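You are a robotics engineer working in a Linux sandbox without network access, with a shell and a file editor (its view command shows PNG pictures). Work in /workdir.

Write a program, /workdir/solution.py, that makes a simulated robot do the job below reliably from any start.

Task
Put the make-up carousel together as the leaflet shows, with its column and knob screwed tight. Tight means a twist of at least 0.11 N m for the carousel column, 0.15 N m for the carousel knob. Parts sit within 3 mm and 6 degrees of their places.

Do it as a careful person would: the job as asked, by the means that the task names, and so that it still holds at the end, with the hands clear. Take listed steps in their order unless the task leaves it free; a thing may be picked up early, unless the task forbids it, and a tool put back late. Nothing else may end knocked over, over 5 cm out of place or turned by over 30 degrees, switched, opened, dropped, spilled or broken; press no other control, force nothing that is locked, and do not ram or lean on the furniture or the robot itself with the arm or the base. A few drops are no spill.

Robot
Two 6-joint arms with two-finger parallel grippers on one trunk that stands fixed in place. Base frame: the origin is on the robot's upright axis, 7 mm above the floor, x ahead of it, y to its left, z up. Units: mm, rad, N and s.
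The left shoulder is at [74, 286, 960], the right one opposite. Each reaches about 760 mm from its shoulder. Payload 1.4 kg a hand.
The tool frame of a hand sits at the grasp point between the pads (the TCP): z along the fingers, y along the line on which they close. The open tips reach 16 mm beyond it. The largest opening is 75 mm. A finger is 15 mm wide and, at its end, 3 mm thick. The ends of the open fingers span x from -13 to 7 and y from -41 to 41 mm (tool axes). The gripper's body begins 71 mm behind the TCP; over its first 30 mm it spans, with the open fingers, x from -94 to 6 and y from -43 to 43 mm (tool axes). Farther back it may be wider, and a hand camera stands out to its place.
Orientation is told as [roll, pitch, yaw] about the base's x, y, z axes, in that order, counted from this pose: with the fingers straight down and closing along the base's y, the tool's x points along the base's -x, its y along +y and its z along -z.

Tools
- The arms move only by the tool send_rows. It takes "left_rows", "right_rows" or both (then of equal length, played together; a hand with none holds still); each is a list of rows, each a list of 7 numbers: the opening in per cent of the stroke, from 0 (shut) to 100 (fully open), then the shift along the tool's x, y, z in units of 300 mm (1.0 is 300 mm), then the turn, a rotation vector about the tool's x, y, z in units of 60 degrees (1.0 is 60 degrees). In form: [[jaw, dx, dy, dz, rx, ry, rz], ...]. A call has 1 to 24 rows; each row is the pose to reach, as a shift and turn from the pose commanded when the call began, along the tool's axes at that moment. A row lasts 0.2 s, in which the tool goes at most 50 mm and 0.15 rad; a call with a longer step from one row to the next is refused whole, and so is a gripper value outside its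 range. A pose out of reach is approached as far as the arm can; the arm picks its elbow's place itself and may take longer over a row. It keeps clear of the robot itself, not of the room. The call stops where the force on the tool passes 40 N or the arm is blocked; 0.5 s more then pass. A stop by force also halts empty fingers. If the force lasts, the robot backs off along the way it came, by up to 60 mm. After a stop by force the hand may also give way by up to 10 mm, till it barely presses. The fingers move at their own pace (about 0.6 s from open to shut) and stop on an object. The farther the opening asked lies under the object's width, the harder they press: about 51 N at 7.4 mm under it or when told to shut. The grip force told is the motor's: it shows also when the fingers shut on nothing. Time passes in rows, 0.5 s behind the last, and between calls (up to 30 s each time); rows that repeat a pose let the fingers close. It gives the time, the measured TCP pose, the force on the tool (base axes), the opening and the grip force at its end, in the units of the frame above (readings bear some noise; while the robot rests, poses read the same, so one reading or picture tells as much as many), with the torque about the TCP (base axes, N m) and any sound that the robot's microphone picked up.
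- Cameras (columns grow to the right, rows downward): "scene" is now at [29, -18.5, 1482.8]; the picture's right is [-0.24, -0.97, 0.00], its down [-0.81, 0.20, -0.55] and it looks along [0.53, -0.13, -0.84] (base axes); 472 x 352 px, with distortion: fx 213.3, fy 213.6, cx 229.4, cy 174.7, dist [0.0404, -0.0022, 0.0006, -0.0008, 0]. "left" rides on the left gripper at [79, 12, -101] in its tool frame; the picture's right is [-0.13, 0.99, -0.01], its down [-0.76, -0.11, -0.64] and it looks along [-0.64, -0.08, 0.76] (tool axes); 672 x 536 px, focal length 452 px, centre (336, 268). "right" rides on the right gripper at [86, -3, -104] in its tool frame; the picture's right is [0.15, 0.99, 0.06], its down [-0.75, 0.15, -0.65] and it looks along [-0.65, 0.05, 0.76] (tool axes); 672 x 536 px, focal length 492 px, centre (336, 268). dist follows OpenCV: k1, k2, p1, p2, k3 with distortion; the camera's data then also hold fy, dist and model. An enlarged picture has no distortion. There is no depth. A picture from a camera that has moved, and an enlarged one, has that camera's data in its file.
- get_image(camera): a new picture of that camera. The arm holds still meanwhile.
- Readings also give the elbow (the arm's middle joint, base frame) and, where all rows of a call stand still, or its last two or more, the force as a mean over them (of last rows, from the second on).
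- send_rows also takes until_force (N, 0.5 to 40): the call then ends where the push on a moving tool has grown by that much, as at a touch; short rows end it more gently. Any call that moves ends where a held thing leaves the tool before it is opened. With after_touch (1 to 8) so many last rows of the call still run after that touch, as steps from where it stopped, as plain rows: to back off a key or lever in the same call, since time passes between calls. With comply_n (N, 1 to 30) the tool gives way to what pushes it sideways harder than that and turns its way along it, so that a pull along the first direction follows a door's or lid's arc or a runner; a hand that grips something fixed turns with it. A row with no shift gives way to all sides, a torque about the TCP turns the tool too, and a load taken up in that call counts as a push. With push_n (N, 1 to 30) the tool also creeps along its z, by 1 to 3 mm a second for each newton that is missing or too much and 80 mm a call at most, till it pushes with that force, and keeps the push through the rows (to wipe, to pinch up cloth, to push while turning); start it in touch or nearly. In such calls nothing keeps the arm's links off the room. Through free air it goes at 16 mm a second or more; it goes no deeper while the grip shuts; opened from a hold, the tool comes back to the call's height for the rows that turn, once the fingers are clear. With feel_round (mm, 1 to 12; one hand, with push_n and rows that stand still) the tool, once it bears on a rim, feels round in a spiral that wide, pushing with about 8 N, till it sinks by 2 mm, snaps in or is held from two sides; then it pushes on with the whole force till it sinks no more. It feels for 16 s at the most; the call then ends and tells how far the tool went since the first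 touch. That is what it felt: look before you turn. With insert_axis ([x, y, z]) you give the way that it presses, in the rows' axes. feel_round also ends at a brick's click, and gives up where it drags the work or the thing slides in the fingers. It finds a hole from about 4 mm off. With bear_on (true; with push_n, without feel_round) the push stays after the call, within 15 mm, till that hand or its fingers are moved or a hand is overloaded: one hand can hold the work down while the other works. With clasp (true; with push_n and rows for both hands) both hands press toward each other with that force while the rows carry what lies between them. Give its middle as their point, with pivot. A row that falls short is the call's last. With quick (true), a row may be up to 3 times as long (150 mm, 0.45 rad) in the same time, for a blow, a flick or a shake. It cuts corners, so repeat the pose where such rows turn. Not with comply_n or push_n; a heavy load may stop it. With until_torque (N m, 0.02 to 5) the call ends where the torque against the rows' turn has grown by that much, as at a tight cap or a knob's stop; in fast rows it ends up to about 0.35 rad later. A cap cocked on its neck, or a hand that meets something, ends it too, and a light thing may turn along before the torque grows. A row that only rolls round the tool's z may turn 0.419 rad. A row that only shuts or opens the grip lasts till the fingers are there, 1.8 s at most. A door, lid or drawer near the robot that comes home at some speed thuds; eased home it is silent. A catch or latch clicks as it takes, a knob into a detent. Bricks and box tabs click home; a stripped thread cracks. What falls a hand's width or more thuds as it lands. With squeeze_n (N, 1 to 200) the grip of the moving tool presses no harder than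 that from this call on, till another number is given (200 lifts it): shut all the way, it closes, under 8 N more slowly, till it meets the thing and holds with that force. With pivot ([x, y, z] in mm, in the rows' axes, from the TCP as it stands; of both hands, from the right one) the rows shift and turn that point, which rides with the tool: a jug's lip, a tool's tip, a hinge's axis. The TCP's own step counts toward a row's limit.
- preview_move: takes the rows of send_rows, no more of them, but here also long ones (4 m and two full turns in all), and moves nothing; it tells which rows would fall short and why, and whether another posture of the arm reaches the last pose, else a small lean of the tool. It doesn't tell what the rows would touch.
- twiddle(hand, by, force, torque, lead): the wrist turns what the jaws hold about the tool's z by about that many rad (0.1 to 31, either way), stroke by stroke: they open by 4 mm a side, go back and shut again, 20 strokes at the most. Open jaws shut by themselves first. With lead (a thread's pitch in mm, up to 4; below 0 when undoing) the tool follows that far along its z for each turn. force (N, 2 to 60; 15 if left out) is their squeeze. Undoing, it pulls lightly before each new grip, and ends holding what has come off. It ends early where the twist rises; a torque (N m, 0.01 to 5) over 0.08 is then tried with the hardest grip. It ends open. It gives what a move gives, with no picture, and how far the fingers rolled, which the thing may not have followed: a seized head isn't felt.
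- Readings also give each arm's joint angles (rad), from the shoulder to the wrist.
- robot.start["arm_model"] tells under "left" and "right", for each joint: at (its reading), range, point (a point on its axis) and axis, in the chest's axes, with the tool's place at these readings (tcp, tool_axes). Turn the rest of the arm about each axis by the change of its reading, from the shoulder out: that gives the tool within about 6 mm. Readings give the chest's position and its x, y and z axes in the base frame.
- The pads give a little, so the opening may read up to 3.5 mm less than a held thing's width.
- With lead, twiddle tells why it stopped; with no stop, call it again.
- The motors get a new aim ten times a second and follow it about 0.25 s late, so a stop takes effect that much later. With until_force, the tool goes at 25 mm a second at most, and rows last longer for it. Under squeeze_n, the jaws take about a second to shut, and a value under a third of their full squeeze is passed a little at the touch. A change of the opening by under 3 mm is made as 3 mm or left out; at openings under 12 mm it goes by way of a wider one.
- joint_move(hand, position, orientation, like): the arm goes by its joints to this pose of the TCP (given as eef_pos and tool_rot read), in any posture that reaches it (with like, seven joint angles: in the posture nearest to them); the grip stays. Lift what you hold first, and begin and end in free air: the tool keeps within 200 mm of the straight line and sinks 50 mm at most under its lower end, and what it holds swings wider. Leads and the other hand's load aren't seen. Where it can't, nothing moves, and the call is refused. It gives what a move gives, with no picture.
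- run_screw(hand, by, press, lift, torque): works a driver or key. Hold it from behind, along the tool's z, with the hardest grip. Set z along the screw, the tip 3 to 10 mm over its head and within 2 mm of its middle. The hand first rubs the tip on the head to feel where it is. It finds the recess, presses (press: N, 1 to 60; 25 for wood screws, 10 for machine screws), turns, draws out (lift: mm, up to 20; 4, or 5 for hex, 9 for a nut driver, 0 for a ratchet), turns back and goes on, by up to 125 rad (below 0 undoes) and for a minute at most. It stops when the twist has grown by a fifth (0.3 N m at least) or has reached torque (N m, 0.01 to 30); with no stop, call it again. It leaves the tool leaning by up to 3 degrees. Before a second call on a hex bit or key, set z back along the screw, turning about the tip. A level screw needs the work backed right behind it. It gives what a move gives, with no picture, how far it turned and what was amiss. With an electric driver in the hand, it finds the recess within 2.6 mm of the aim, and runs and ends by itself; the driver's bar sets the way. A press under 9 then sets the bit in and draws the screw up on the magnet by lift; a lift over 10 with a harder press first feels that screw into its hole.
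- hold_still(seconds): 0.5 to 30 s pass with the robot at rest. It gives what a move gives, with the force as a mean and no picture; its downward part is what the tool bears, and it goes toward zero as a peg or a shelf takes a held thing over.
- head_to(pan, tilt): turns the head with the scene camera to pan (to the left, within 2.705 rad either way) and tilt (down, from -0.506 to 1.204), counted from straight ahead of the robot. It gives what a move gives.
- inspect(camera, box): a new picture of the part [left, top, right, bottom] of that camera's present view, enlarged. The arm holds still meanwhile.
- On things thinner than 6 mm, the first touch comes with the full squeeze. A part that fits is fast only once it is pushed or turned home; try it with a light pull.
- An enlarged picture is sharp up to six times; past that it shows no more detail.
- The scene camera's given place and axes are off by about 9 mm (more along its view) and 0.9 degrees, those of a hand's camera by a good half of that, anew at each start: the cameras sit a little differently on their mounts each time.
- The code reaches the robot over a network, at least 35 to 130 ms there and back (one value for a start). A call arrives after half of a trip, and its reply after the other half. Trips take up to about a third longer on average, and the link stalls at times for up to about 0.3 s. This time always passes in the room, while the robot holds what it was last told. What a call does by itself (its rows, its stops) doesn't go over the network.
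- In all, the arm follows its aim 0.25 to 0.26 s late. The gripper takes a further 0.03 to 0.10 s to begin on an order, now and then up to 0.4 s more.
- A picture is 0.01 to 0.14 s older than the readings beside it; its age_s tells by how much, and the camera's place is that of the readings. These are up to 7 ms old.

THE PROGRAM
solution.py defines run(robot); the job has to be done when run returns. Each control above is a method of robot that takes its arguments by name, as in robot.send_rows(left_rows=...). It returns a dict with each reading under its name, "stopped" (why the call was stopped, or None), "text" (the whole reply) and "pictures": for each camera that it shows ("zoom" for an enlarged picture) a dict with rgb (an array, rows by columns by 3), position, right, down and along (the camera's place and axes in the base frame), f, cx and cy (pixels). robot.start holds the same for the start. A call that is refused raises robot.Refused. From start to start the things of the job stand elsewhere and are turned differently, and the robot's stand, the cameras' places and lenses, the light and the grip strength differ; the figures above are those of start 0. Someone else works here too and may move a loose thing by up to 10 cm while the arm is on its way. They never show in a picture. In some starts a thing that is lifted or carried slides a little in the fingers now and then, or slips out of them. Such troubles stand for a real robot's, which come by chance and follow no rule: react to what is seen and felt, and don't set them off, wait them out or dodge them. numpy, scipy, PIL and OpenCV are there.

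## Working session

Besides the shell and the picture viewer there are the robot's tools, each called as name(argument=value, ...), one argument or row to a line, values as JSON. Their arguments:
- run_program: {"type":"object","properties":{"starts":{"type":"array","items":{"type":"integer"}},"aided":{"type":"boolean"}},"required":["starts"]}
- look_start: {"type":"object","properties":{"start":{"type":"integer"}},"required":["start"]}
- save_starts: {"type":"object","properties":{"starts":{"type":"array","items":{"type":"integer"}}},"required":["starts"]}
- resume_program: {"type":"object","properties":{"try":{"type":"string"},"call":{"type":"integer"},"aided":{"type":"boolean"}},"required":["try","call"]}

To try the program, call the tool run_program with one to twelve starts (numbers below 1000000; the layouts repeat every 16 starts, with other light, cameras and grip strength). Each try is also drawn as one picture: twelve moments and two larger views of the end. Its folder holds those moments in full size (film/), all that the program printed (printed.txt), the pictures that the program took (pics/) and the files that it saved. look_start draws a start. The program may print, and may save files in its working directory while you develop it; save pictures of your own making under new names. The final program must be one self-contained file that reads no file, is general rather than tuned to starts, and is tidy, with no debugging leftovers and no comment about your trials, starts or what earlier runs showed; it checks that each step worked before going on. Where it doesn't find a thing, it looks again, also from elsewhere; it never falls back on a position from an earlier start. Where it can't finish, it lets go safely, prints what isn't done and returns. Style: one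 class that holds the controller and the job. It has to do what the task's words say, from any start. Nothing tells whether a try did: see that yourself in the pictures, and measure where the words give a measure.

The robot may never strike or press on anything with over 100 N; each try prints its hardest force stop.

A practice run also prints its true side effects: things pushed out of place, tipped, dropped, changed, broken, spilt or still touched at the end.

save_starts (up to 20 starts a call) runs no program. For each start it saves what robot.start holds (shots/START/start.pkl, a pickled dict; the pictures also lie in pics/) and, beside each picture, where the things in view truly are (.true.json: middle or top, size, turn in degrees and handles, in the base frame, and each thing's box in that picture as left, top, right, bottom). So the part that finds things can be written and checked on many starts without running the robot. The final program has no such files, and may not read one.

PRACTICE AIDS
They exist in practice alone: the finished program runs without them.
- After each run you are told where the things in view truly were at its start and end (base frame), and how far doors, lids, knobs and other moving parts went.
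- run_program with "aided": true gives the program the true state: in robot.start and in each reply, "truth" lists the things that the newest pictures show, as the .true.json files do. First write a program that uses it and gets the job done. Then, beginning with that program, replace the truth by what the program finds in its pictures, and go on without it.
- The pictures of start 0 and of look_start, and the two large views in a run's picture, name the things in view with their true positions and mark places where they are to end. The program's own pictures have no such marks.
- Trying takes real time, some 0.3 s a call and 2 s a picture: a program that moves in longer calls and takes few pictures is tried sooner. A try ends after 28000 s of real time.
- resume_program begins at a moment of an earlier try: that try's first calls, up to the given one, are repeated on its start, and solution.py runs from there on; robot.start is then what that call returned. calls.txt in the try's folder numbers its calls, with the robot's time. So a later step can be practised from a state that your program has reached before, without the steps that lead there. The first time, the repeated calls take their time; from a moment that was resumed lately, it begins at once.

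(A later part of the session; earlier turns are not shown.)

View /workdir/tmp/a.png

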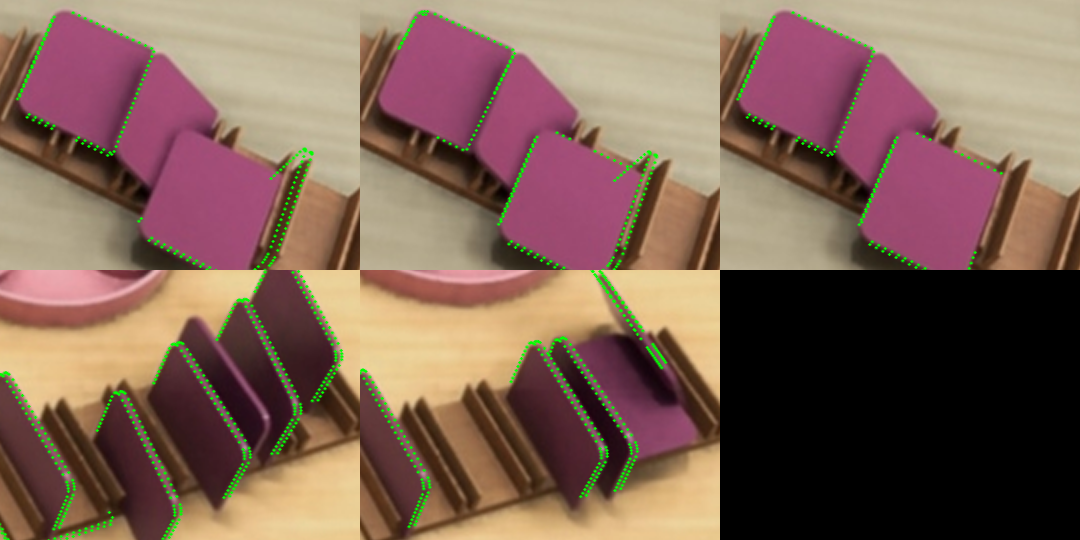

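```bash
cd /workdir && wc -l src/*.py && ls tools
```

```text
   516 src/a_geometry.py
   223 src/b_vision.py
   601 src/c_estimate.py
   232 src/d_motion.py
   386 src/e_handling.py
   332 src/f_job.py
  2290 total
__pycache__
carve.py
core.py
dev.py
devsol.py
ed.py
fing1.py
fing2.py
geo1.py
geo2.py
geo3.py
geo4.py
ins.py
k1.py
k2.py
kin1.py
kin2.py
kin3.py
lg.sh
mont.py
off.py
ov.sh
st.py
sum.sh
t1.py
t2.py
t3.py
t4.py
t5.py
tq.sh
truth.py
vis.py
xlib.py
```

```bash
cd /workdir && cat src/a_geometry.py
```

```text
"""Put the make-up carousel together with two soft arms and three cameras.

One Kalman filter holds the errors of the arms and cameras, the table's height,
the parts' scale and every part's pose. It is fed by fitting the parts' outlines
to the edges in the pictures. Grips and paths are chosen by reach and clearance.

Lengths are in mm, angles in rad. Poses are 4x4 matrices; twists are
(shift, turn). The world frame is the base frame raised to the table top.
"""
import itertools
from types import SimpleNamespace as Record

import cv2
import numpy as np
from scipy.spatial.distance import cdist
from scipy.spatial.transform import Rotation

DEG = np.pi / 180
UP = np.array([0.0, 0.0, 1.0])


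# ---------------------------------------------------------------- rigid motions

def shift(x=0.0, y=0.0, z=0.0):
    """Translations; the arguments may be arrays."""
    offset = np.stack(np.broadcast_arrays(x, y, z), -1)
    out = np.tile(np.eye(4), offset.shape[:-1] + (1, 1))
    out[..., :3, 3] = offset
    return out


def turn(axis, angle):
    """Rotations about the axis 'x', 'y' or 'z'; the angle may be an array."""
    i, j = {"x": (1, 2), "y": (2, 0), "z": (0, 1)}[axis]
    out = np.tile(np.eye(4), np.shape(angle) + (1, 1))
    out[..., i, i] = out[..., j, j] = np.cos(angle)
    out[..., j, i] = np.sin(angle)
    out[..., i, j] = -np.sin(angle)
    return out


def inverse(pose):
    return np.linalg.inv(pose)


def apply(pose, points):
    """The points (n, 3) as moved by each of the poses."""
    return points @ np.swapaxes(pose[..., :3, :3], -1, -2) + pose[..., None, :3, 3]


def length(vectors):
    return np.sqrt(np.einsum("...i,...i->...", vectors, vectors))


def unit(vectors):
    return vectors / (length(vectors)[..., None] + 1e-12)


def wrap(angle, period=2 * np.pi):
    return (angle + period / 2) % period - period / 2


def motion(twist):
    """The screw motions that twists (..., 6) stand for."""
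    twist = np.asarray(twist, float)
    v, w = twist[..., :3], twist[..., 3:]
    angle = np.maximum(length(w), 1e-4)[..., None]
    across = np.cross(w, v)
    offset = (v + across * (1 - np.cos(angle)) / angle ** 2
              + np.cross(w, across) * (angle - np.sin(angle)) / angle ** 3)
    out = shift(*np.moveaxis(offset, -1, 0))
    out[..., :3, :3] = Rotation.from_rotvec(w.copy()).as_matrix()
    return out


def turn_vector(pose):
    return Rotation.from_matrix(pose[..., :3, :3].copy()).as_rotvec()


def adjoint(pose):
    """Carries twists from the pose's own frame to the frame it is given in."""
    out = np.zeros((6, 6))
    out[:3, :3] = out[3:, 3:] = pose[:3, :3]
    out[:3, 3:] = np.cross(pose[:3, 3], pose[:3, :3].T).T
    return out


def swing(source, target, point):
    """The least rotation about a point that lays one direction on another."""
    axis = np.cross(source, target)
    w = unit(axis) * np.arctan2(length(axis), np.dot(source, target))
    return shift(*point) @ motion(np.r_[0, 0, 0, w]) @ shift(*-point)


def spins(count):
    """So many even turns about the z axis."""
    return turn("z", np.arange(count) * 2 * np.pi / count)


def heading(pose):
    return np.arctan2(pose[..., 1, 0], pose[..., 0, 0])


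def straight(start, end, count):
    """Poses on the straight way from start (left out) to end."""
    share = np.arange(1, count + 1)[:, None] / count
    out = start @ motion(share * np.r_[0, 0, 0, turn_vector(inverse(start) @ end)])
    out[:, :3, 3] += share * (end - start)[:3, 3]
    return out


def spaced(poses, distance, count):
    """Up to count of the poses, the first ones that lie so far from each other."""
    chosen = []
    while len(poses) and len(chosen) < count:
        chosen.append(poses[0])
        poses = poses[length((poses - poses[0])[:, :3, 3]) > distance]
    return chosen


def grid(*axes):
    """All combinations of the axes' values, as one flat array for each axis."""
    return [a.ravel() for a in np.meshgrid(*axes, indexing="ij")]


# ---------------------------------------------------------------- arms and hands

JOINT_AXES = "zyyyxz"
UPPER_ARM, FOREARM, WRIST = 264.0, 252.3, 74.0
LINKS = [shift(), shift(x=20), shift(z=UPPER_ARM), shift(z=FOREARM), shift(z=WRIST), shift()]
TOOL = shift(44, 0, 166.6)
TOOL_DOWN = turn("y", np.pi)
JOINT_LOW = np.array([-1.5, -0.65, 0.24, -1.28, -1.52, -2.04])
JOINT_HIGH = np.array([1.5, 2.04, 2.12, 1.76, 1.52, 2.04])
JOINT_USUAL = np.array([0, 0.5, 1.26, 0.74, 0, 0])
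LINK_WEIGHTS = np.array([13.7, 9.8, 7.8, 5.9])
STROKE = 74.9

# A finger's outline in the hand camera: tool axes, y counted from its pad.
FINGER_OUTSIDE = np.array([(6.2, 21.1, -44), (6, 7.6, -11.5), (5.8, 2.9, 15.5)])
FINGER_BACK = np.array([(6, 0.1, 16), (-5, 0, 16), (-17.7, 0.1, 2.1), (-48.5, 2.1, -32)])

# Spread of each joint's reading error, by term: offset, gain, sine and cosine of
# twice the angle, sag for each N m, and play.
JOINT_ERRORS = 0.01 * np.array([
    [0.7, 0.15, 0.07, 0.07, 0.00, 0.18],
    [0.8, 0.20, 0.07, 0.07, 0.07, 0.00],
    [0.5, 0.30, 0.07, 0.07, 0.08, 0.00],
    [5.0, 0.15, 0.07, 0.07, 0.60, 0.12],
    [3.0, 0.40, 0.25, 0.25, 1.50, 0.10],
    [5.0, 0.10, 0.05, 0.05, 0.00, 0.05]])
# Spread of the errors in the arm's build: (joint, twist component, spread).
BUILD_ERRORS = [(1, 0, 1), (1, 1, 0.5), (2, 2, 0.7), (2, 5, 0.004), (3, 2, 0.7), (5, 2, 1),
                (5, 4, 0.002)]
# Spread of the twist by which the whole arm seems to be set off. Near full stretch
# only so much of it shows as this change of the elbow's angle can make up.
BASE_ERRORS, ELBOW_SLACK = np.array([11, 4, 4, 0.004, 0.016, 0.015]), 0.15
# Spread of the tool's twist that these errors leave unexplained.
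DRIFT = np.array([0.45, 0.45, 0.45, 0.0017, 0.0017, 0.0017])


def read_pose(reply, name):
    """An arm's tool pose in the base frame, as its motors tell it."""
    out = shift(*reply[name + "_eef_pos"])
    out[:3, :3] = Rotation.from_euler("xyz", reply[name + "_tool_rot"]).as_matrix()
    return out @ TOOL_DOWN


def joint_frames(base, joints):
    """The frames of an arm's six joints and of its tool, for joints (..., 6)."""
    frames = [base]
    for k, axis in enumerate(JOINT_AXES):
        frames.append(frames[-1] @ LINKS[k] @ turn(axis, joints[..., k]))
    return frames[1:] + [frames[-1] @ TOOL]


def joints_for(base, tool):
    """The joint angles for tool poses; out of reach, the elbow's is below zero."""
    wrist = inverse(base) @ tool @ inverse(TOOL)
    yaw = np.arctan2(wrist[..., 1, 3], wrist[..., 0, 3])
    wrist = turn("z", -yaw) @ wrist
    pitch = np.arctan2(wrist[..., 0, 2], wrist[..., 2, 2]) % (2 * np.pi)
    out = wrist[..., 0, 3] - LINKS[1][0, 3] - WRIST * np.sin(pitch)
    up = wrist[..., 2, 3] - WRIST * np.cos(pitch)
    cosine = (out ** 2 + up ** 2 - UPPER_ARM ** 2 - FOREARM ** 2) / (2 * UPPER_ARM * FOREARM)
    elbow = np.arccos(np.clip(cosine, -1, 1)) - np.maximum(cosine - 1, 0)
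    shoulder = np.arctan2(out, up) - np.arctan2(FOREARM * np.sin(elbow),
                                                UPPER_ARM + FOREARM * np.cos(elbow))
    return np.stack([yaw, shoulder, elbow, pitch - shoulder - elbow,
                     -np.arcsin(np.clip(wrist[..., 1, 2], -1, 1)),
                     np.arctan2(wrist[..., 1, 0], wrist[..., 1, 1])], -1)


def joint_room(joints):
    """How far the tightest joint is from its limit."""
    return np.minimum(joints - JOINT_LOW, JOINT_HIGH - joints).min(-1)


def within_reach(base, tool):
    """A tool pose, or one near it if the joints don't allow that."""
    joints = joints_for(base, tool)
    joints += max(JOINT_LOW[2] - joints[2], 0) * np.array([0, -0.49, 1, -0.51, 0, 0])
    return joint_frames(base, joints.clip(JOINT_LOW, JOINT_HIGH))[-1]


def error_twists(frames, joints, directions):
    """For each joint, the twists that unit errors give the arm beyond it."""
    points = [frame[:3, 3] for frame in frames]
    centres = np.array([(points[1] + points[2]) / 2, (points[2] + points[3]) / 2,
                        points[4], points[5] + 57 * frames[5][:3, 2]])
    width = JOINT_ERRORS.shape[1]
    twists = np.zeros((6, 6, JOINT_ERRORS.size + len(BUILD_ERRORS)))
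    for k, (axis, first) in enumerate(zip(JOINT_AXES, (0, 0, 1, 2, 3, 3))):
        carry = adjoint(frames[k] @ turn(axis, -joints[k]))
        screw = carry[:, 3 + "xyz".index(axis)]
        lever = LINK_WEIGHTS[first:] @ (centres[first:] - points[k]) / 1000
        q = joints[k] - JOINT_USUAL[k]
        load = lever[0] * screw[4] - lever[1] * screw[3]
        terms = [1, q, np.sin(2 * q), np.cos(2 * q), load,
                 np.clip(load / 0.05 - directions[k], -1, 1)]
        twists[k, :, k * width:(k + 1) * width] = np.outer(screw, JOINT_ERRORS[k] * terms)
        for i, (joint, component, spread) in enumerate(BUILD_ERRORS, JOINT_ERRORS.size):
            if joint == k:
                twists[k, :, i] = carry[:, component] * spread
    return twists


def base_error(joints, twist):
    """The twist by which an arm's base seems off at a posture, and its slopes by the full twist."""
    shoulder, _, wrist = (frame[:3, 3] for frame in joint_frames(np.eye(4), joints)[1:4])
    outward = unit(wrist - shoulder)
    stretch = np.r_[outward, np.cross(wrist, outward)]
    slack = ELBOW_SLACK * (UPPER_ARM + FOREARM) / 2 * np.sin(max(joints[2], 0) / 2)
    asked = stretch @ twist
    shown = slopes = np.eye(6)
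    if abs(asked) > slack:
        shown = np.eye(6) * slack / abs(asked)
        slopes = shown - shown @ np.outer(twist, stretch) / asked
    # The first joint's offset already stands for the full turn about the upright axis.
    upright = np.diag([0, 0, 0, 0, 0, 1])
    return (shown - upright) @ twist, slopes - upright


def hand_balls(opening, camera):
    """Balls (x, y, z, radius) that fill the hand, in tool axes."""
    balls = []
    for z, thickness, back, count in (
            (14.4, 3.2, -6.5, 4), (11, 3.7, -10, 4), (7, 4.4, -13, 4), (2.5, 5.2, -17.5, 4),
            (-3, 6.1, -22, 4), (-9, 7.2, -28, 4), (-16, 9.5, -34, 4), (-24, 12.8, -41, 4),
            (-34, 17, -52, 3), (-46, 22, -78, 4), (-62, 34, -94, 4)):
        radius = thickness / 2
        for x, side in zip(*grid(np.linspace(6.5 - radius, back + radius, count), (1, -1))):
            balls.append((x, side * (opening / 2 + radius), z, radius))
    balls += [(x, y, -73, 23) for x, y in zip(*grid((-76, -43, -11), (-29, 0, 29)))]
    balls += [(-44, 0, -108, 33), (-44, 0, -135, 36), (-44, 0, -167, 42)]
    balls += [(x, camera[1] * x / 80, -124, 11) for x in (0, 20, 40, 60)]
    balls += [(camera[0] + 5, camera[1], camera[2] - 18, 18)]
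    return np.array(balls, float)


def arm_balls(frames):
    """Balls (x, y, z, radius) along an arm's links."""
    points = [frame[..., :3, 3] for frame in frames]
    centres = np.stack([points[k] + (points[k + 1] - points[k]) * share
                        for k in (1, 2) for share in np.linspace(1 / 6, 1, 6)], -2)
    return np.concatenate([centres, np.full(centres.shape[:-1] + (1,), 45.0)], -1)


def backed_off(hand, away):
    """Hand poses, drawn away by (up, back): square to their line of closing, and along the fingers."""
    closing = hand[..., :3, 1]
    out = hand.copy()
    out[..., :3, 3] += away[0] * unit(UP - closing * closing[..., 2:]) - away[1] * hand[..., :3, 2]
    return out


def lean_costs(hands):
    """How awkward hand poses are for leaning, above all along their line of closing."""
    return 1 + hands[..., 2, 2] + 4 * hands[..., 2, 1] ** 2


def move_balls(pose, balls):
    centres = apply(pose, balls[:, :3])
    return np.concatenate([centres, np.broadcast_to(balls[:, 3:], centres.shape[:-1] + (1,))], -1)


# ---------------------------------------------------------------- the parts

def segment_edge(start, end, spacing=3.0):
    """Edge points (x, y, z, direction) along a straight edge."""
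    start, end = np.array(start, float), np.array(end, float)
    count = max(2, int(length(end - start) / spacing))
    share = (np.arange(count)[:, None] + 0.5) / count
    return np.c_[start + share * (end - start), np.tile(unit(end - start), (count, 1))]


def circle_edge(radius, z, x=0.0):
    """Edge points (x, y, z, direction) along a level circle."""
    a = np.linspace(0, 2 * np.pi, int(9 * np.sqrt(radius)), endpoint=False)
    return np.c_[x + radius * np.cos(a), radius * np.sin(a), z + 0 * a,
                 -np.sin(a), np.cos(a), 0 * a]


def all_round(edges, fold):
    """The edge points, repeated evenly round the z axis."""
    both = np.vstack([np.zeros((0, 6)), *edges]).reshape(-1, 3)
    return apply(spins(fold), both).reshape(-1, 6)


def outline(shape, eye, marked):
    """A part's edge points (x, y, z, direction) for an eye in its own frame."""
    edges = [shape.edges if marked else shape.edges[shape.marks:]]
    bearing, distance = np.arctan2(eye[1], eye[0]), np.hypot(eye[0], eye[1])
    for r0, z0, r1, z1 in shape.walls:
        cosine = (r0 + (eye[2] - z0) * (r1 - r0) / (z1 - z0)) / distance
        if abs(cosine) < 1:
            for a in bearing + np.arccos(cosine) * np.array([1, -1]):
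                edges.append(segment_edge((r0 * np.cos(a), r0 * np.sin(a), z0),
                                          (r1 * np.cos(a), r1 * np.sin(a), z1), 2))
    return np.vstack(edges)


def in_boxes(shape, points):
    """The points (n, 3) in the frame of each of a part's boxes: (boxes, n, 3)."""
    return points @ turn("z", shape.boxes[:, 0])[:, :3, :3]


def distance_to(shape, points):
    """Signed distance of points (n, 3) from a part, in its own frame."""
    distance = np.full(len(points), np.inf)
    for x, y, inner, outer, bottom, top in shape.tubes:
        radius = np.hypot(points[:, 0] - x, points[:, 1] - y)
        across = np.maximum(radius - outer, inner - radius) if inner else radius - outer
        along = np.maximum(points[:, 2] - top, bottom - points[:, 2])
        distance = np.minimum(distance, np.where(
            (across > 0) & (along > 0), np.hypot(across, along), np.maximum(across, along)))
    for box, local in zip(shape.boxes, in_boxes(shape, points)):
        beyond = np.maximum(box[1:4] - local, local - box[4:])
        distance = np.minimum(distance,
                              length(np.maximum(beyond, 0)) + np.minimum(beyond.max(1), 0))
    return distance


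def hidden_by_part(shape, points, eye, margin):
    """Which of the points a part, grown by margin, hides from the eye."""
    hidden = np.zeros(len(points), bool)
    rays = eye - points + 1e-9
    for x, y, inner, outer, bottom, top in shape.tubes:
        ends = (np.array([[bottom - margin], [top + margin]]) - points[:, 2]) / rays[:, 2]
        first, last = np.sort(np.clip(ends, 0, 1), axis=0)
        start, flat = points[:, :2] - (x, y), rays[:, :2]
        nearest = np.clip(-(start * flat).sum(1) / (flat * flat).sum(1), first, last)
        radii = length(start + np.array([first, last, nearest])[..., None] * flat)
        hidden |= (last > first) & (radii[2] < outer + margin) & (radii.max(0) > inner - margin)
    if len(shape.boxes):
        start, way = in_boxes(shape, points), in_boxes(shape, rays) + 1e-9
        low = (shape.boxes[:, None, 1:4] - margin - start) / way
        high = (shape.boxes[:, None, 4:] + margin - start) / way
        first = np.maximum(np.minimum(low, high).max(2), 0)
        hidden |= (first < np.minimum(np.maximum(low, high).min(2), 1)).any(0)
    return hidden


def hidden_by_balls(balls, points, eye):
    """Which of the points lie behind one of the balls, seen from the eye."""
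    rays, centres = points - eye, balls[:, :3] - eye
    along = unit(rays) @ centres.T
    missed = length(centres) ** 2 - along ** 2
    return ((missed < (balls[:, 3] * 1.1 + 1.5) ** 2) & (along > 30)
            & (along < length(rays)[:, None])).any(1)


def make_shape(colour, tubes=(), boxes=(), circles=(), lines=(), walls=(), marks=(), fold=1):
    """A part at scale 1, standing on its origin.

    Its body is made of tubes (x, y, inner and outer radius, bottom, top) and of
    boxes (yaw, low corner, high corner). Its outline is made of circles (radius,
    z), of the flanks of round walls (radius and z at both ends), and of lines and
    marks, which come fold times round the axis. The marks tell how it is turned.
    """
    tubes, boxes = np.reshape(tubes, (-1, 6)), np.reshape(boxes, (-1, 7))
    marks = all_round(marks, fold)
    edges = np.vstack([marks, all_round(lines, fold)] + [circle_edge(*circle) for circle in circles])
    radius, height = length(edges[:, :2]).max(), max([*tubes[:, 5], *boxes[:, 6]])
    shape = Record(colour=colour, tubes=tubes, boxes=boxes, edges=edges, marks=len(marks),
                   walls=walls, fold=fold, radius=radius, height=height)
    points = np.random.default_rng(0).uniform((-radius, -radius, 0), (radius, radius, height),
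                                              (4000, 3))
    shape.inside = points[distance_to(shape, points) < -0.5][:60]
    shape.pieces = [np.vstack([circle_edge(outer, z)[:, :3] for z in heights]) + (x, y, 0)
                    for x, y, _, outer, *heights in tubes] or [edges[:, :3]]
    return shape


def rib_edges():
    edges = []
    for side, (root, end) in itertools.product((1, -1), ((20, 27), (91, 84))):
        edges.append(segment_edge((root, side * 5.25, 28), (end, side * 5.25, 28), 2.3))
        edges += [segment_edge((end, side * y, 4), (end, side * y, z), 5)
                  for y, z in ((5.15, 28), (1.75, 24))]
    return edges


def face_edges(corners, spacing):
    """Edges through corners (x, z) of a divider's face, and their mirror images."""
    return [segment_edge((side * a[0], 1.5, a[1]), (side * b[0], 1.5, b[1]), spacing)
            for a, b in zip(corners, corners[1:]) for side in (1, -1)]


def holder_edges():
    edges = [segment_edge(start + (z,), (100, 30, z), 4)
             for start in ((-100, 30), (100, -30)) for z in (0, 8)]
    return edges + [segment_edge((x, -30, 22), (x, 30, 22), 9)
                    for x in np.r_[HOLDER_SLOTS + 1.75, HOLDER_SLOTS + 5.15]]


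HOLDER_SLOTS = np.arange(-85, 86, 34)
SEAT_OFFSET = 47.0
SLOT_OFFSET = 55.5
SEATS = spins(3) @ shift(SEAT_OFFSET, 0, 4)
SLOTS = spins(6) @ shift(SLOT_OFFSET, 0, 4)
SHAPES = {
    "foot": make_shape(
        "pale", tubes=[(0, 0, 0, 72, 0, 8), (0, 0, 0, 66, 8, 14), (0, 0, 0, 8, 13, 45),
                       (0, 0, 0, 5.4, 44, 48)],
        circles=[(72, 0), (72, 8), (66, 14), (5.4, 48)], walls=[(8, 16, 8, 44)]),
    "ring": make_shape(
        "pale", tubes=[(0, 0, 8.5, 24, 0, 11)], circles=[(24, 11), (8.5, 11), (8.5, 0)]),
    "lower tier": make_shape(
        "pink", tubes=[(0, 0, 0, 94, 0, 4), (0, 0, 91, 94, 0, 28), (0, 0, 0, 20, 0, 36),
                       (0, 0, 0, 4, 35, 48)],
        boxes=[(k * 60 * DEG, r, y, 4, r + 7, y + 3.4, 27)
               for k in range(6) for r in (20, 84) for y in (-5.15, 1.75)],
        circles=[(94, 0), (94, 28), (91, 28), (91, 4), (20, 36)], walls=[(4, 37, 4, 46)],
        marks=rib_edges(), fold=6),
    "divider": make_shape(
        "plum", boxes=[(0, -35, -1.5, 0, 35, 1.5, 45), (0, -31, -1.5, 0, 31, 1.5, 50)],
        lines=face_edges([(0, 0), (35, 0), (35, 44)], 3) + face_edges([(29, 50), (0, 50)], 3),
        marks=face_edges([(34.8, 45.6), (33.24, 48.24), (30.6, 49.8)], 3), fold=2),
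    "column": make_shape(
        "gold", tubes=[(0, 0, 0, 15, 0, 6), (0, 0, 0, 12.6, 1, 83), (0, 0, 0, 15, 78, 84),
                       (0, 0, 0, 3.8, 83, 108)],
        circles=[(15, 0), (15, 6), (15, 78), (15, 84), (4, 0)],
        walls=[(15, 0, 15, 6), (12.8, 7, 12.8, 77), (15, 78, 15, 84), (3.8, 85, 3.8, 107)]),
    "upper tier": make_shape(
        "pink", tubes=[(0, 0, 4.35, 74, 0, 4), (0, 0, 71, 74, 0, 20), (0, 0, 4.35, 15, 0, 10)]
        + [(*seat[:2, 3], 22, 24, 3, 13) for seat in SEATS],
        circles=[(74, 0), (74, 20), (71, 20), (71, 4), (15, 10), (4.35, 10)],
        marks=[circle_edge(24, 13, SEAT_OFFSET), circle_edge(20.6, 4, SEAT_OFFSET)], fold=3),
    "knob": make_shape(
        "gold", tubes=[(0, 0, 0, 12, 0, 3), (0, 0, 0, 8, 1, 41), (0, 0, 0, 13.6, 22, 37)],
        circles=[(12, 0), (13.6, 22), (13.6, 37), (4, 0)],
        walls=[(12, 2.8, 8, 8), (8, 8, 8, 18), (13.65, 22, 13.65, 37)]),
    "cup": make_shape(
        "pale", tubes=[(0, 0, 17.8, 20, 0, 60), (0, 0, 0, 20, 0, 3)],
        circles=[(20, 60), (17.8, 60), (20, 0)], walls=[(20, 0, 20, 60)]),
    "holder": make_shape(
        "wood", boxes=[(0, -100, -30, 0, 100, 30, 8)]
        + [(0, x - 5.15, -30, 7, x + 5.15, 30, 22) for x in HOLDER_SLOTS],
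        lines=holder_edges(), fold=2),
}
COUNTS = {"divider": 6, "cup": 3}
# The parts that go on the foot, in the leaflet's order: what carries them, their seats on
# it, how high over its seat a part meets what guides it, and how far it is screwed down.
PLACES = {
    "ring": Record(on="foot", seats=shift(z=[14]), mouth=34, thread=0),
    "lower tier": Record(on="foot", seats=shift(z=24.5) @ spins(24)[:4], mouth=23, thread=0),
    "divider": Record(on="lower tier", seats=SLOTS, mouth=24, thread=0),
    "column": Record(on="lower tier", seats=shift(z=[36]), mouth=12, thread=5),
    "upper tier": Record(on="lower tier", seats=shift(z=120) @ spins(12)[[1, 3]], mouth=24, thread=0),
    "knob": Record(on="lower tier", seats=shift(z=[130]), mouth=14, thread=6),
    "cup": Record(on="upper tier", seats=SEATS, mouth=9, thread=0),
}


def make_style(contacts, width, opening, squeeze, pad=(-1.5, 10), fold=24, steepest=(-30, 50),
              costs=0):
    """A style of gripping a part.

    The pad's point (tool x and z) comes to one of the contacts, whose y axis is
    the line of closing, turned in fold ways round the part. The hand may lean
    about that line within the steepest tilts, in degrees. The costs rank the
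    contacts.
    """
    tilts = np.arange(steepest[0], steepest[1] + 1, 10) * DEG
    return Record(contacts=np.reshape(contacts, (-1, 1, 4, 4)), costs=np.reshape(costs, (-1, 1)),
                  width=width, opening=opening, squeeze=squeeze, spins=spins(fold),
                  hands=TOOL_DOWN @ turn("y", -tilts) @ shift(-pad[0], 0, -pad[1]))


# For each part, the styles of gripping it in the order in which they are tried.
STYLES = {
    "foot": [make_style(shift(z=30), 16, 40, 30)],
    "ring": [make_style(shift(z=7), 48, 66, 12, pad=(1.5, 12.5), steepest=(-10, 50))],
    "lower tier": [make_style(shift(z=18) @ turn("z", 90 * DEG), 54, 70, 30, fold=6)],
    "divider": [make_style(shift([0, -20, 20], 0, 35), 3, 15, 20, fold=2, costs=(0, 0.6, 0.6)),
                make_style(shift([0, -26, 26], 0, 43), 3, 9, 20, fold=2, costs=(0, 0.6, 0.6)),
                make_style([shift(z=25) @ turn("y", angle * DEG) @ shift([-15, 0, 15], 0, half - 9)
                           for angle, half in ((90, 35), (180, 25))], 3, 15, 20, fold=2),
                make_style(shift([0, -12, 12], 0, 25)[:, None] @ turn("x", 90 * DEG) @ spins(2), 50, 62,
                          15, pad=(4.9, 15.5), fold=2, steepest=(0, 50), costs=(0, 0, 1, 1, 1, 1))],
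    "column": [make_style(shift(z=[24, 45, 64, 81]), 27, 46, 25, pad=(0, 9), steepest=(-130, 140),
                         costs=(0.1, 0, 0, 0.3))],
    "upper tier": [make_style(spins(24)[4:9, None] @ shift(0, 72.5, 14) @ spins(2), 3, 18, 40,
                             pad=(0, 10), fold=3)],
    "knob": [make_style(shift(z=30), 27, 46, 25, pad=(0, 9), steepest=(-130, 140))],
    "cup": [make_style(shift(z=45), 40, 58, 8, steepest=(-130, 140))],
}
# Where the fingertips can drag a part along its x axis, and how far they open to get there.
TOWS = {
    "ring": [(0, 0, 13, 0)],
    "lower tier": [(60, 0, 14, 0)],
    "upper tier": [(x, y, 12, 0) for x in (36, 48) for y in (-16, 0, 16)],
    "column": [(0, 0, 12, 62), (0, 0, 6, 42), (0, 0, 98, 18)],
    "knob": [(0, 0, 23, 62), (0, 0, 32, 36), (0, 0, 5, 33), (0, 0, 13, 25)],
}
```

```bash
cd /workdir && cat src/b_vision.py
```

```text
# ---------------------------------------------------------------- pictures

def camera_pose(picture):
    out = shift(*picture["position"])
    axes = np.c_[picture["right"], picture["down"], picture["along"]]
    out[:3, :3] = Rotation.from_matrix(axes).as_matrix()
    return out


def make_view(picture, arm=None):
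    """A picture without distortion; arm is the one that carries its camera."""
    image = cv2.GaussianBlur(np.asarray(picture["rgb"], np.float32), (0, 0), 0.7)
    return Record(image=image, size=np.array(image.shape[1::-1]), f=picture["f"],
                  centre=np.array([picture["cx"], picture["cy"]]) - 0.5,
                  given=camera_pose(picture), arm=arm, fields={})


def project(view, points):
    """The pixels of points that are given in the camera's frame."""
    return points[..., :2] / np.maximum(points[..., 2:], 1) * view.f + view.centre


def in_picture(view, pixels, border=3):
    return ((pixels > border) & (pixels < view.size - 1 - border)).all(-1)


def sample(image, pixels):
    """The image at pixels (rows, columns, 2); zero outside of it."""
    return cv2.remap(image, pixels.astype(np.float32), None, cv2.INTER_LINEAR)


def edge_directions(image):
    """For each pixel, how strong an edge it is on and which way that runs."""
    dx, dy = (cv2.Sobel(image, -1, *order, scale=1 / 8) for order in ((1, 0), (0, 1)))
    xx, yy, xy = (cv2.transform(a * b, np.ones((1, 3))) for a, b in ((dx, dx), (dy, dy), (dx, dy)))
    energy = xx + yy + 1e-3
    cosine, sine = (yy - xx) / energy, -2 * xy / energy
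    strength = energy / (energy + 12 + cv2.GaussianBlur(energy, (0, 0), 2) / 2)
    return cv2.merge([strength * wave
                      for wave in (cosine, sine, 2 * cosine ** 2 - 1, 2 * sine * cosine)])


def edge_field(view, blur):
    if not view.fields:
        view.fields[0] = edge_directions(view.image)
    if blur not in view.fields:
        view.fields[blur] = cv2.GaussianBlur(view.fields[0], (0, 0), blur)
    return view.fields[blur]


def edge_match(view, edges, poses, blur):
    """How well the edge points lie on the picture's edges, for each of the poses."""
    count = len(edges)
    ends = np.r_[edges[:, :3], edges[:, :3] + edges[:, 3:]]
    ends = np.c_[ends, np.ones(2 * count)].T.astype(np.float32)
    lens = np.array([[view.f, 0, view.centre[0]], [0, view.f, view.centre[1]], [0, 0, 1]])
    scores = []
    for first in range(0, len(poses), 1000):
        rows = (lens @ poses[first:first + 1000, :3]).astype(np.float32)
        depth = np.maximum(rows[:, 2] @ ends, 1)
        u, v = rows[:, 0] @ ends / depth, rows[:, 1] @ ends / depth
        du, dv = u[:, count:] - u[:, :count], v[:, count:] - v[:, :count]
        square = du * du + dv * dv + 1e-9
        cosine, sine = (du * du - dv * dv) / square, 2 * du * dv / square
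        field = cv2.remap(edge_field(view, blur), u[:, :count], v[:, :count], cv2.INTER_NEAREST)
        scores.append((field[..., 0] * cosine + field[..., 1] * sine
                       + field[..., 2] * (2 * cosine * cosine - 1)
                       + field[..., 3] * (2 * sine * cosine)).mean(1))
    return np.concatenate(scores) * np.hypot(blur, 1) / 2


def thinned(rows, count):
    """At most count of the rows, spread evenly over them."""
    return rows[np.linspace(0, len(rows) - 1, min(count, len(rows))).astype(int)]


def edge_geometry(view, edges, pose):
    """Pixels and normals of edge points, and their slopes by twist and by growth."""
    points = apply(pose, edges[:, :3])
    pixels = project(view, points)
    along = unit(project(view, points + 0.1 * edges[:, 3:] @ pose[:3, :3].T) - pixels)
    normals = np.c_[along[:, 1], -along[:, 0]]
    depth = points[:, 2:]
    pull = np.c_[normals, -(normals * points[:, :2] / depth).sum(1)] * view.f / depth
    pull = pull @ pose[:3, :3]
    return pixels, normals, np.c_[pull, np.cross(edges[:, :3], pull), (pull * edges[:, :3]).sum(1)]


def nearest_edges(view, pixels, normals, reach):
    """For each half pixel along the normals, the nearest edge's offset and strength."""
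    offsets = np.arange(-reach - 1, reach + 1.01, 0.5)
    line = pixels[:, None] + normals[:, None] * offsets[:, None]
    beside = (normals[:, ::-1] * (1, -1))[:, None]
    colours = sum(sample(view.image, line + k * beside) for k in (-1, 0, 1)) / 3
    slope = length(colours[:, 2:] - colours[:, :-2]) * in_picture(view, line[:, 1:-1], 1)
    before, here, after = slope[:, :-2], slope[:, 1:-1], slope[:, 2:]
    offsets = offsets[2:-2]
    nearby = cv2.dilate(slope, np.ones((1, 11)))[:, 1:-1]
    peak = (here >= before) & (here > after) & (here > np.maximum(2.5, 0.12 * nearby))
    exact = offsets + 0.25 * (before - after) / np.minimum(before - 2 * here + after, -1e-6)
    index = np.arange(len(offsets))
    left = np.maximum.accumulate(np.where(peak, index, -999), axis=1)
    right = np.minimum.accumulate(np.where(peak, index, 999)[:, ::-1], axis=1)[:, ::-1]
    nearest = np.where(index - left < right - index, left, right).clip(0, index[-1])
    return (np.take_along_axis(np.where(peak, exact, 99), nearest, 1),
            np.take_along_axis(peak * here / (here + 3), nearest, 1))


def snap(view, edges, pose, root, starts, widths):
    """Slide an outline onto the picture's edges from each start; keep the best.

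    The outline's twist and growth are root @ u, where u has a unit normal prior.
    """
    origin = starts[0]
    change = root @ origin
    pixels, normals, slopes = edge_geometry(view, edges, displaced(pose, change))
    slopes = slopes @ root
    reach = int(min(np.abs((starts - origin) @ slopes.T).max() + 2.5 * widths[0] + 1, 20))
    offsets, strengths = nearest_edges(view, pixels, normals, reach)
    rows, u = np.arange(len(edges)), starts.copy()
    products = (slopes[:, :, None] * slopes[:, None]).reshape(len(edges), -1)
    independent = min(1.0, 60 / len(edges))
    for width in widths:
        expected = (u - origin) @ slopes.T
        column = np.round((expected + reach) * 2).astype(int).clip(0, 4 * reach)
        miss = offsets[rows, column] - expected
        weight = strengths[rows, column] / (1 + (miss / width) ** 2) ** 2
        trust = weight * independent / (0.6 * width) ** 2
        information = (trust @ products).reshape(-1, 7, 7) + np.eye(7)
        u += np.linalg.solve(information, ((trust * miss) @ slopes - u)[..., None])[..., 0]
    scores = weight.mean(1) - (u * u).sum(1) / (4 * len(edges) * independent)
    best = scores.argmax()
    return Record(u=u[best], information=information[best], score=scores[best],
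                  weights=weight[best])


def displaced(pose, change):
    """The pose after twists in its own frame, with its axes stretched by the growth."""
    out = pose @ motion(change[..., :6])
    out[..., :3, :3] *= 1 + change[..., 6, None, None]
    return out


def fit_outline(view, edges_at, pose, spread, random):
    """Find an outline in a picture, near the pose expected in the camera's frame.

    edges_at gives its visible edge points at a pose; spread is the covariance of
    its twist and growth. Gives None where too little of it is in sight.
    """
    edges = edges_at(pose)
    if len(edges) < 12:
        return None
    root = np.linalg.cholesky(spread)
    slopes = edge_geometry(view, edges, pose)[2] @ root
    squares, axes = np.linalg.eigh(slopes.T @ slopes / len(edges))

    def around(centres, pixels, count):
        """Guesses near the centres that move the outline by about so many pixels."""
        steps = random.normal(size=(count, len(centres), 7)) / np.sqrt(1 + squares / pixels ** 2)
        steps[0] = 0
        return (centres + steps @ axes.T).reshape(-1, 7)

    guesses = np.zeros((1, 7))
    if squares[-1] > 9:
        few = thinned(edges, 70)
        count = int(np.clip(40 * np.sqrt(1 + squares / 9).prod(), 200, 4000))
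        pool = around(guesses, 1e3, count) * 1.2
        for blur, keep in ((4, 24), (4, 12), (1.5, 6), (1.5, 3)):
            match = edge_match(view, few, displaced(pose, pool @ root.T), blur)
            pool = pool[np.argsort(0.004 * (pool * pool).sum(1) - match)[:200]]
            guesses = []
            while len(pool) and len(guesses) < keep:
                guesses.append(pool[0])
                pool = pool[((pool - pool[0]) @ axes) ** 2 @ squares > blur ** 2 + 4]
            guesses = np.array(guesses)
            pool = around(guesses, blur, 50)
    pixels = min(2.5, np.sqrt(squares[-1]))
    best = max((snap(view, thinned(edges, 200), pose, root, around(guess[None], 2 * pixels, 40),
                     (3, 2, 1.5, 1, 1, 0.8)) for guess in guesses), key=lambda fit: fit.score)
    if (best.u @ axes) ** 2 @ squares > 4:
        edges = edges_at(pose @ motion((root @ best.u)[:6]))
        if len(edges) < 12:
            return None
    best = snap(view, edges, pose, root, around(best.u[None], pixels / 2, 16), (1.5, 1, 0.8, 0.8))
    best = snap(view, edges, pose, root, best.u[None], (0.8, 0.8, 0.8))
    unroot = np.linalg.inv(root)
    return Record(score=best.score, weights=best.weights, edges=edges,
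                  pose=displaced(pose, root @ best.u), pull=unroot.T @ best.information @ best.u,
                  information=unroot.T @ (best.information - np.eye(7)) @ unroot)


MAP_CELL, MAP_CORNER = 3, np.array([150, -800])
MAP_POINTS = np.dstack([*(np.indices((280, 500)) * MAP_CELL + MAP_CORNER[:, None, None]),
                        np.zeros((280, 500))])


def on_map(values, points):
    """A table map's values under points in the world."""
    cells = ((points[..., :2] - MAP_CORNER) / MAP_CELL).round().astype(int)
    cells = cells.clip(0, np.array(values.shape) - 1)
    return values[cells[..., 0], cells[..., 1]]


def tints(colours):
    """Brightness, redness and blueness of colours, on log scales."""
    logs = np.log(colours + 4)
    return np.stack([logs[..., 1], logs[..., 0] - logs[..., 1], logs[..., 2] - logs[..., 1]], -1)


def has_colour(colour, tint):
    """Which tints, counted from the table's, can belong to a part of that colour."""
    bright, red, blue = np.moveaxis(tint, -1, 0)
    if colour == "pink":
        return (red > 0.11) & (blue > 0) & (bright > -1)
    if colour == "plum":
        return (red > 0.14) & (red + blue > 0.1) & (blue > -0.3) & (red - bright > 0.7)
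    if colour == "gold":
        return (blue < -0.18) & (red + blue < 0)
    if colour == "table":
        return (abs(red + bright / 10) < 0.07) & (abs(blue) < 0.11) & (abs(bright + 0.35) < 0.55)
    return (red < 0.15) & (blue > -0.15) & (bright > -1)
```

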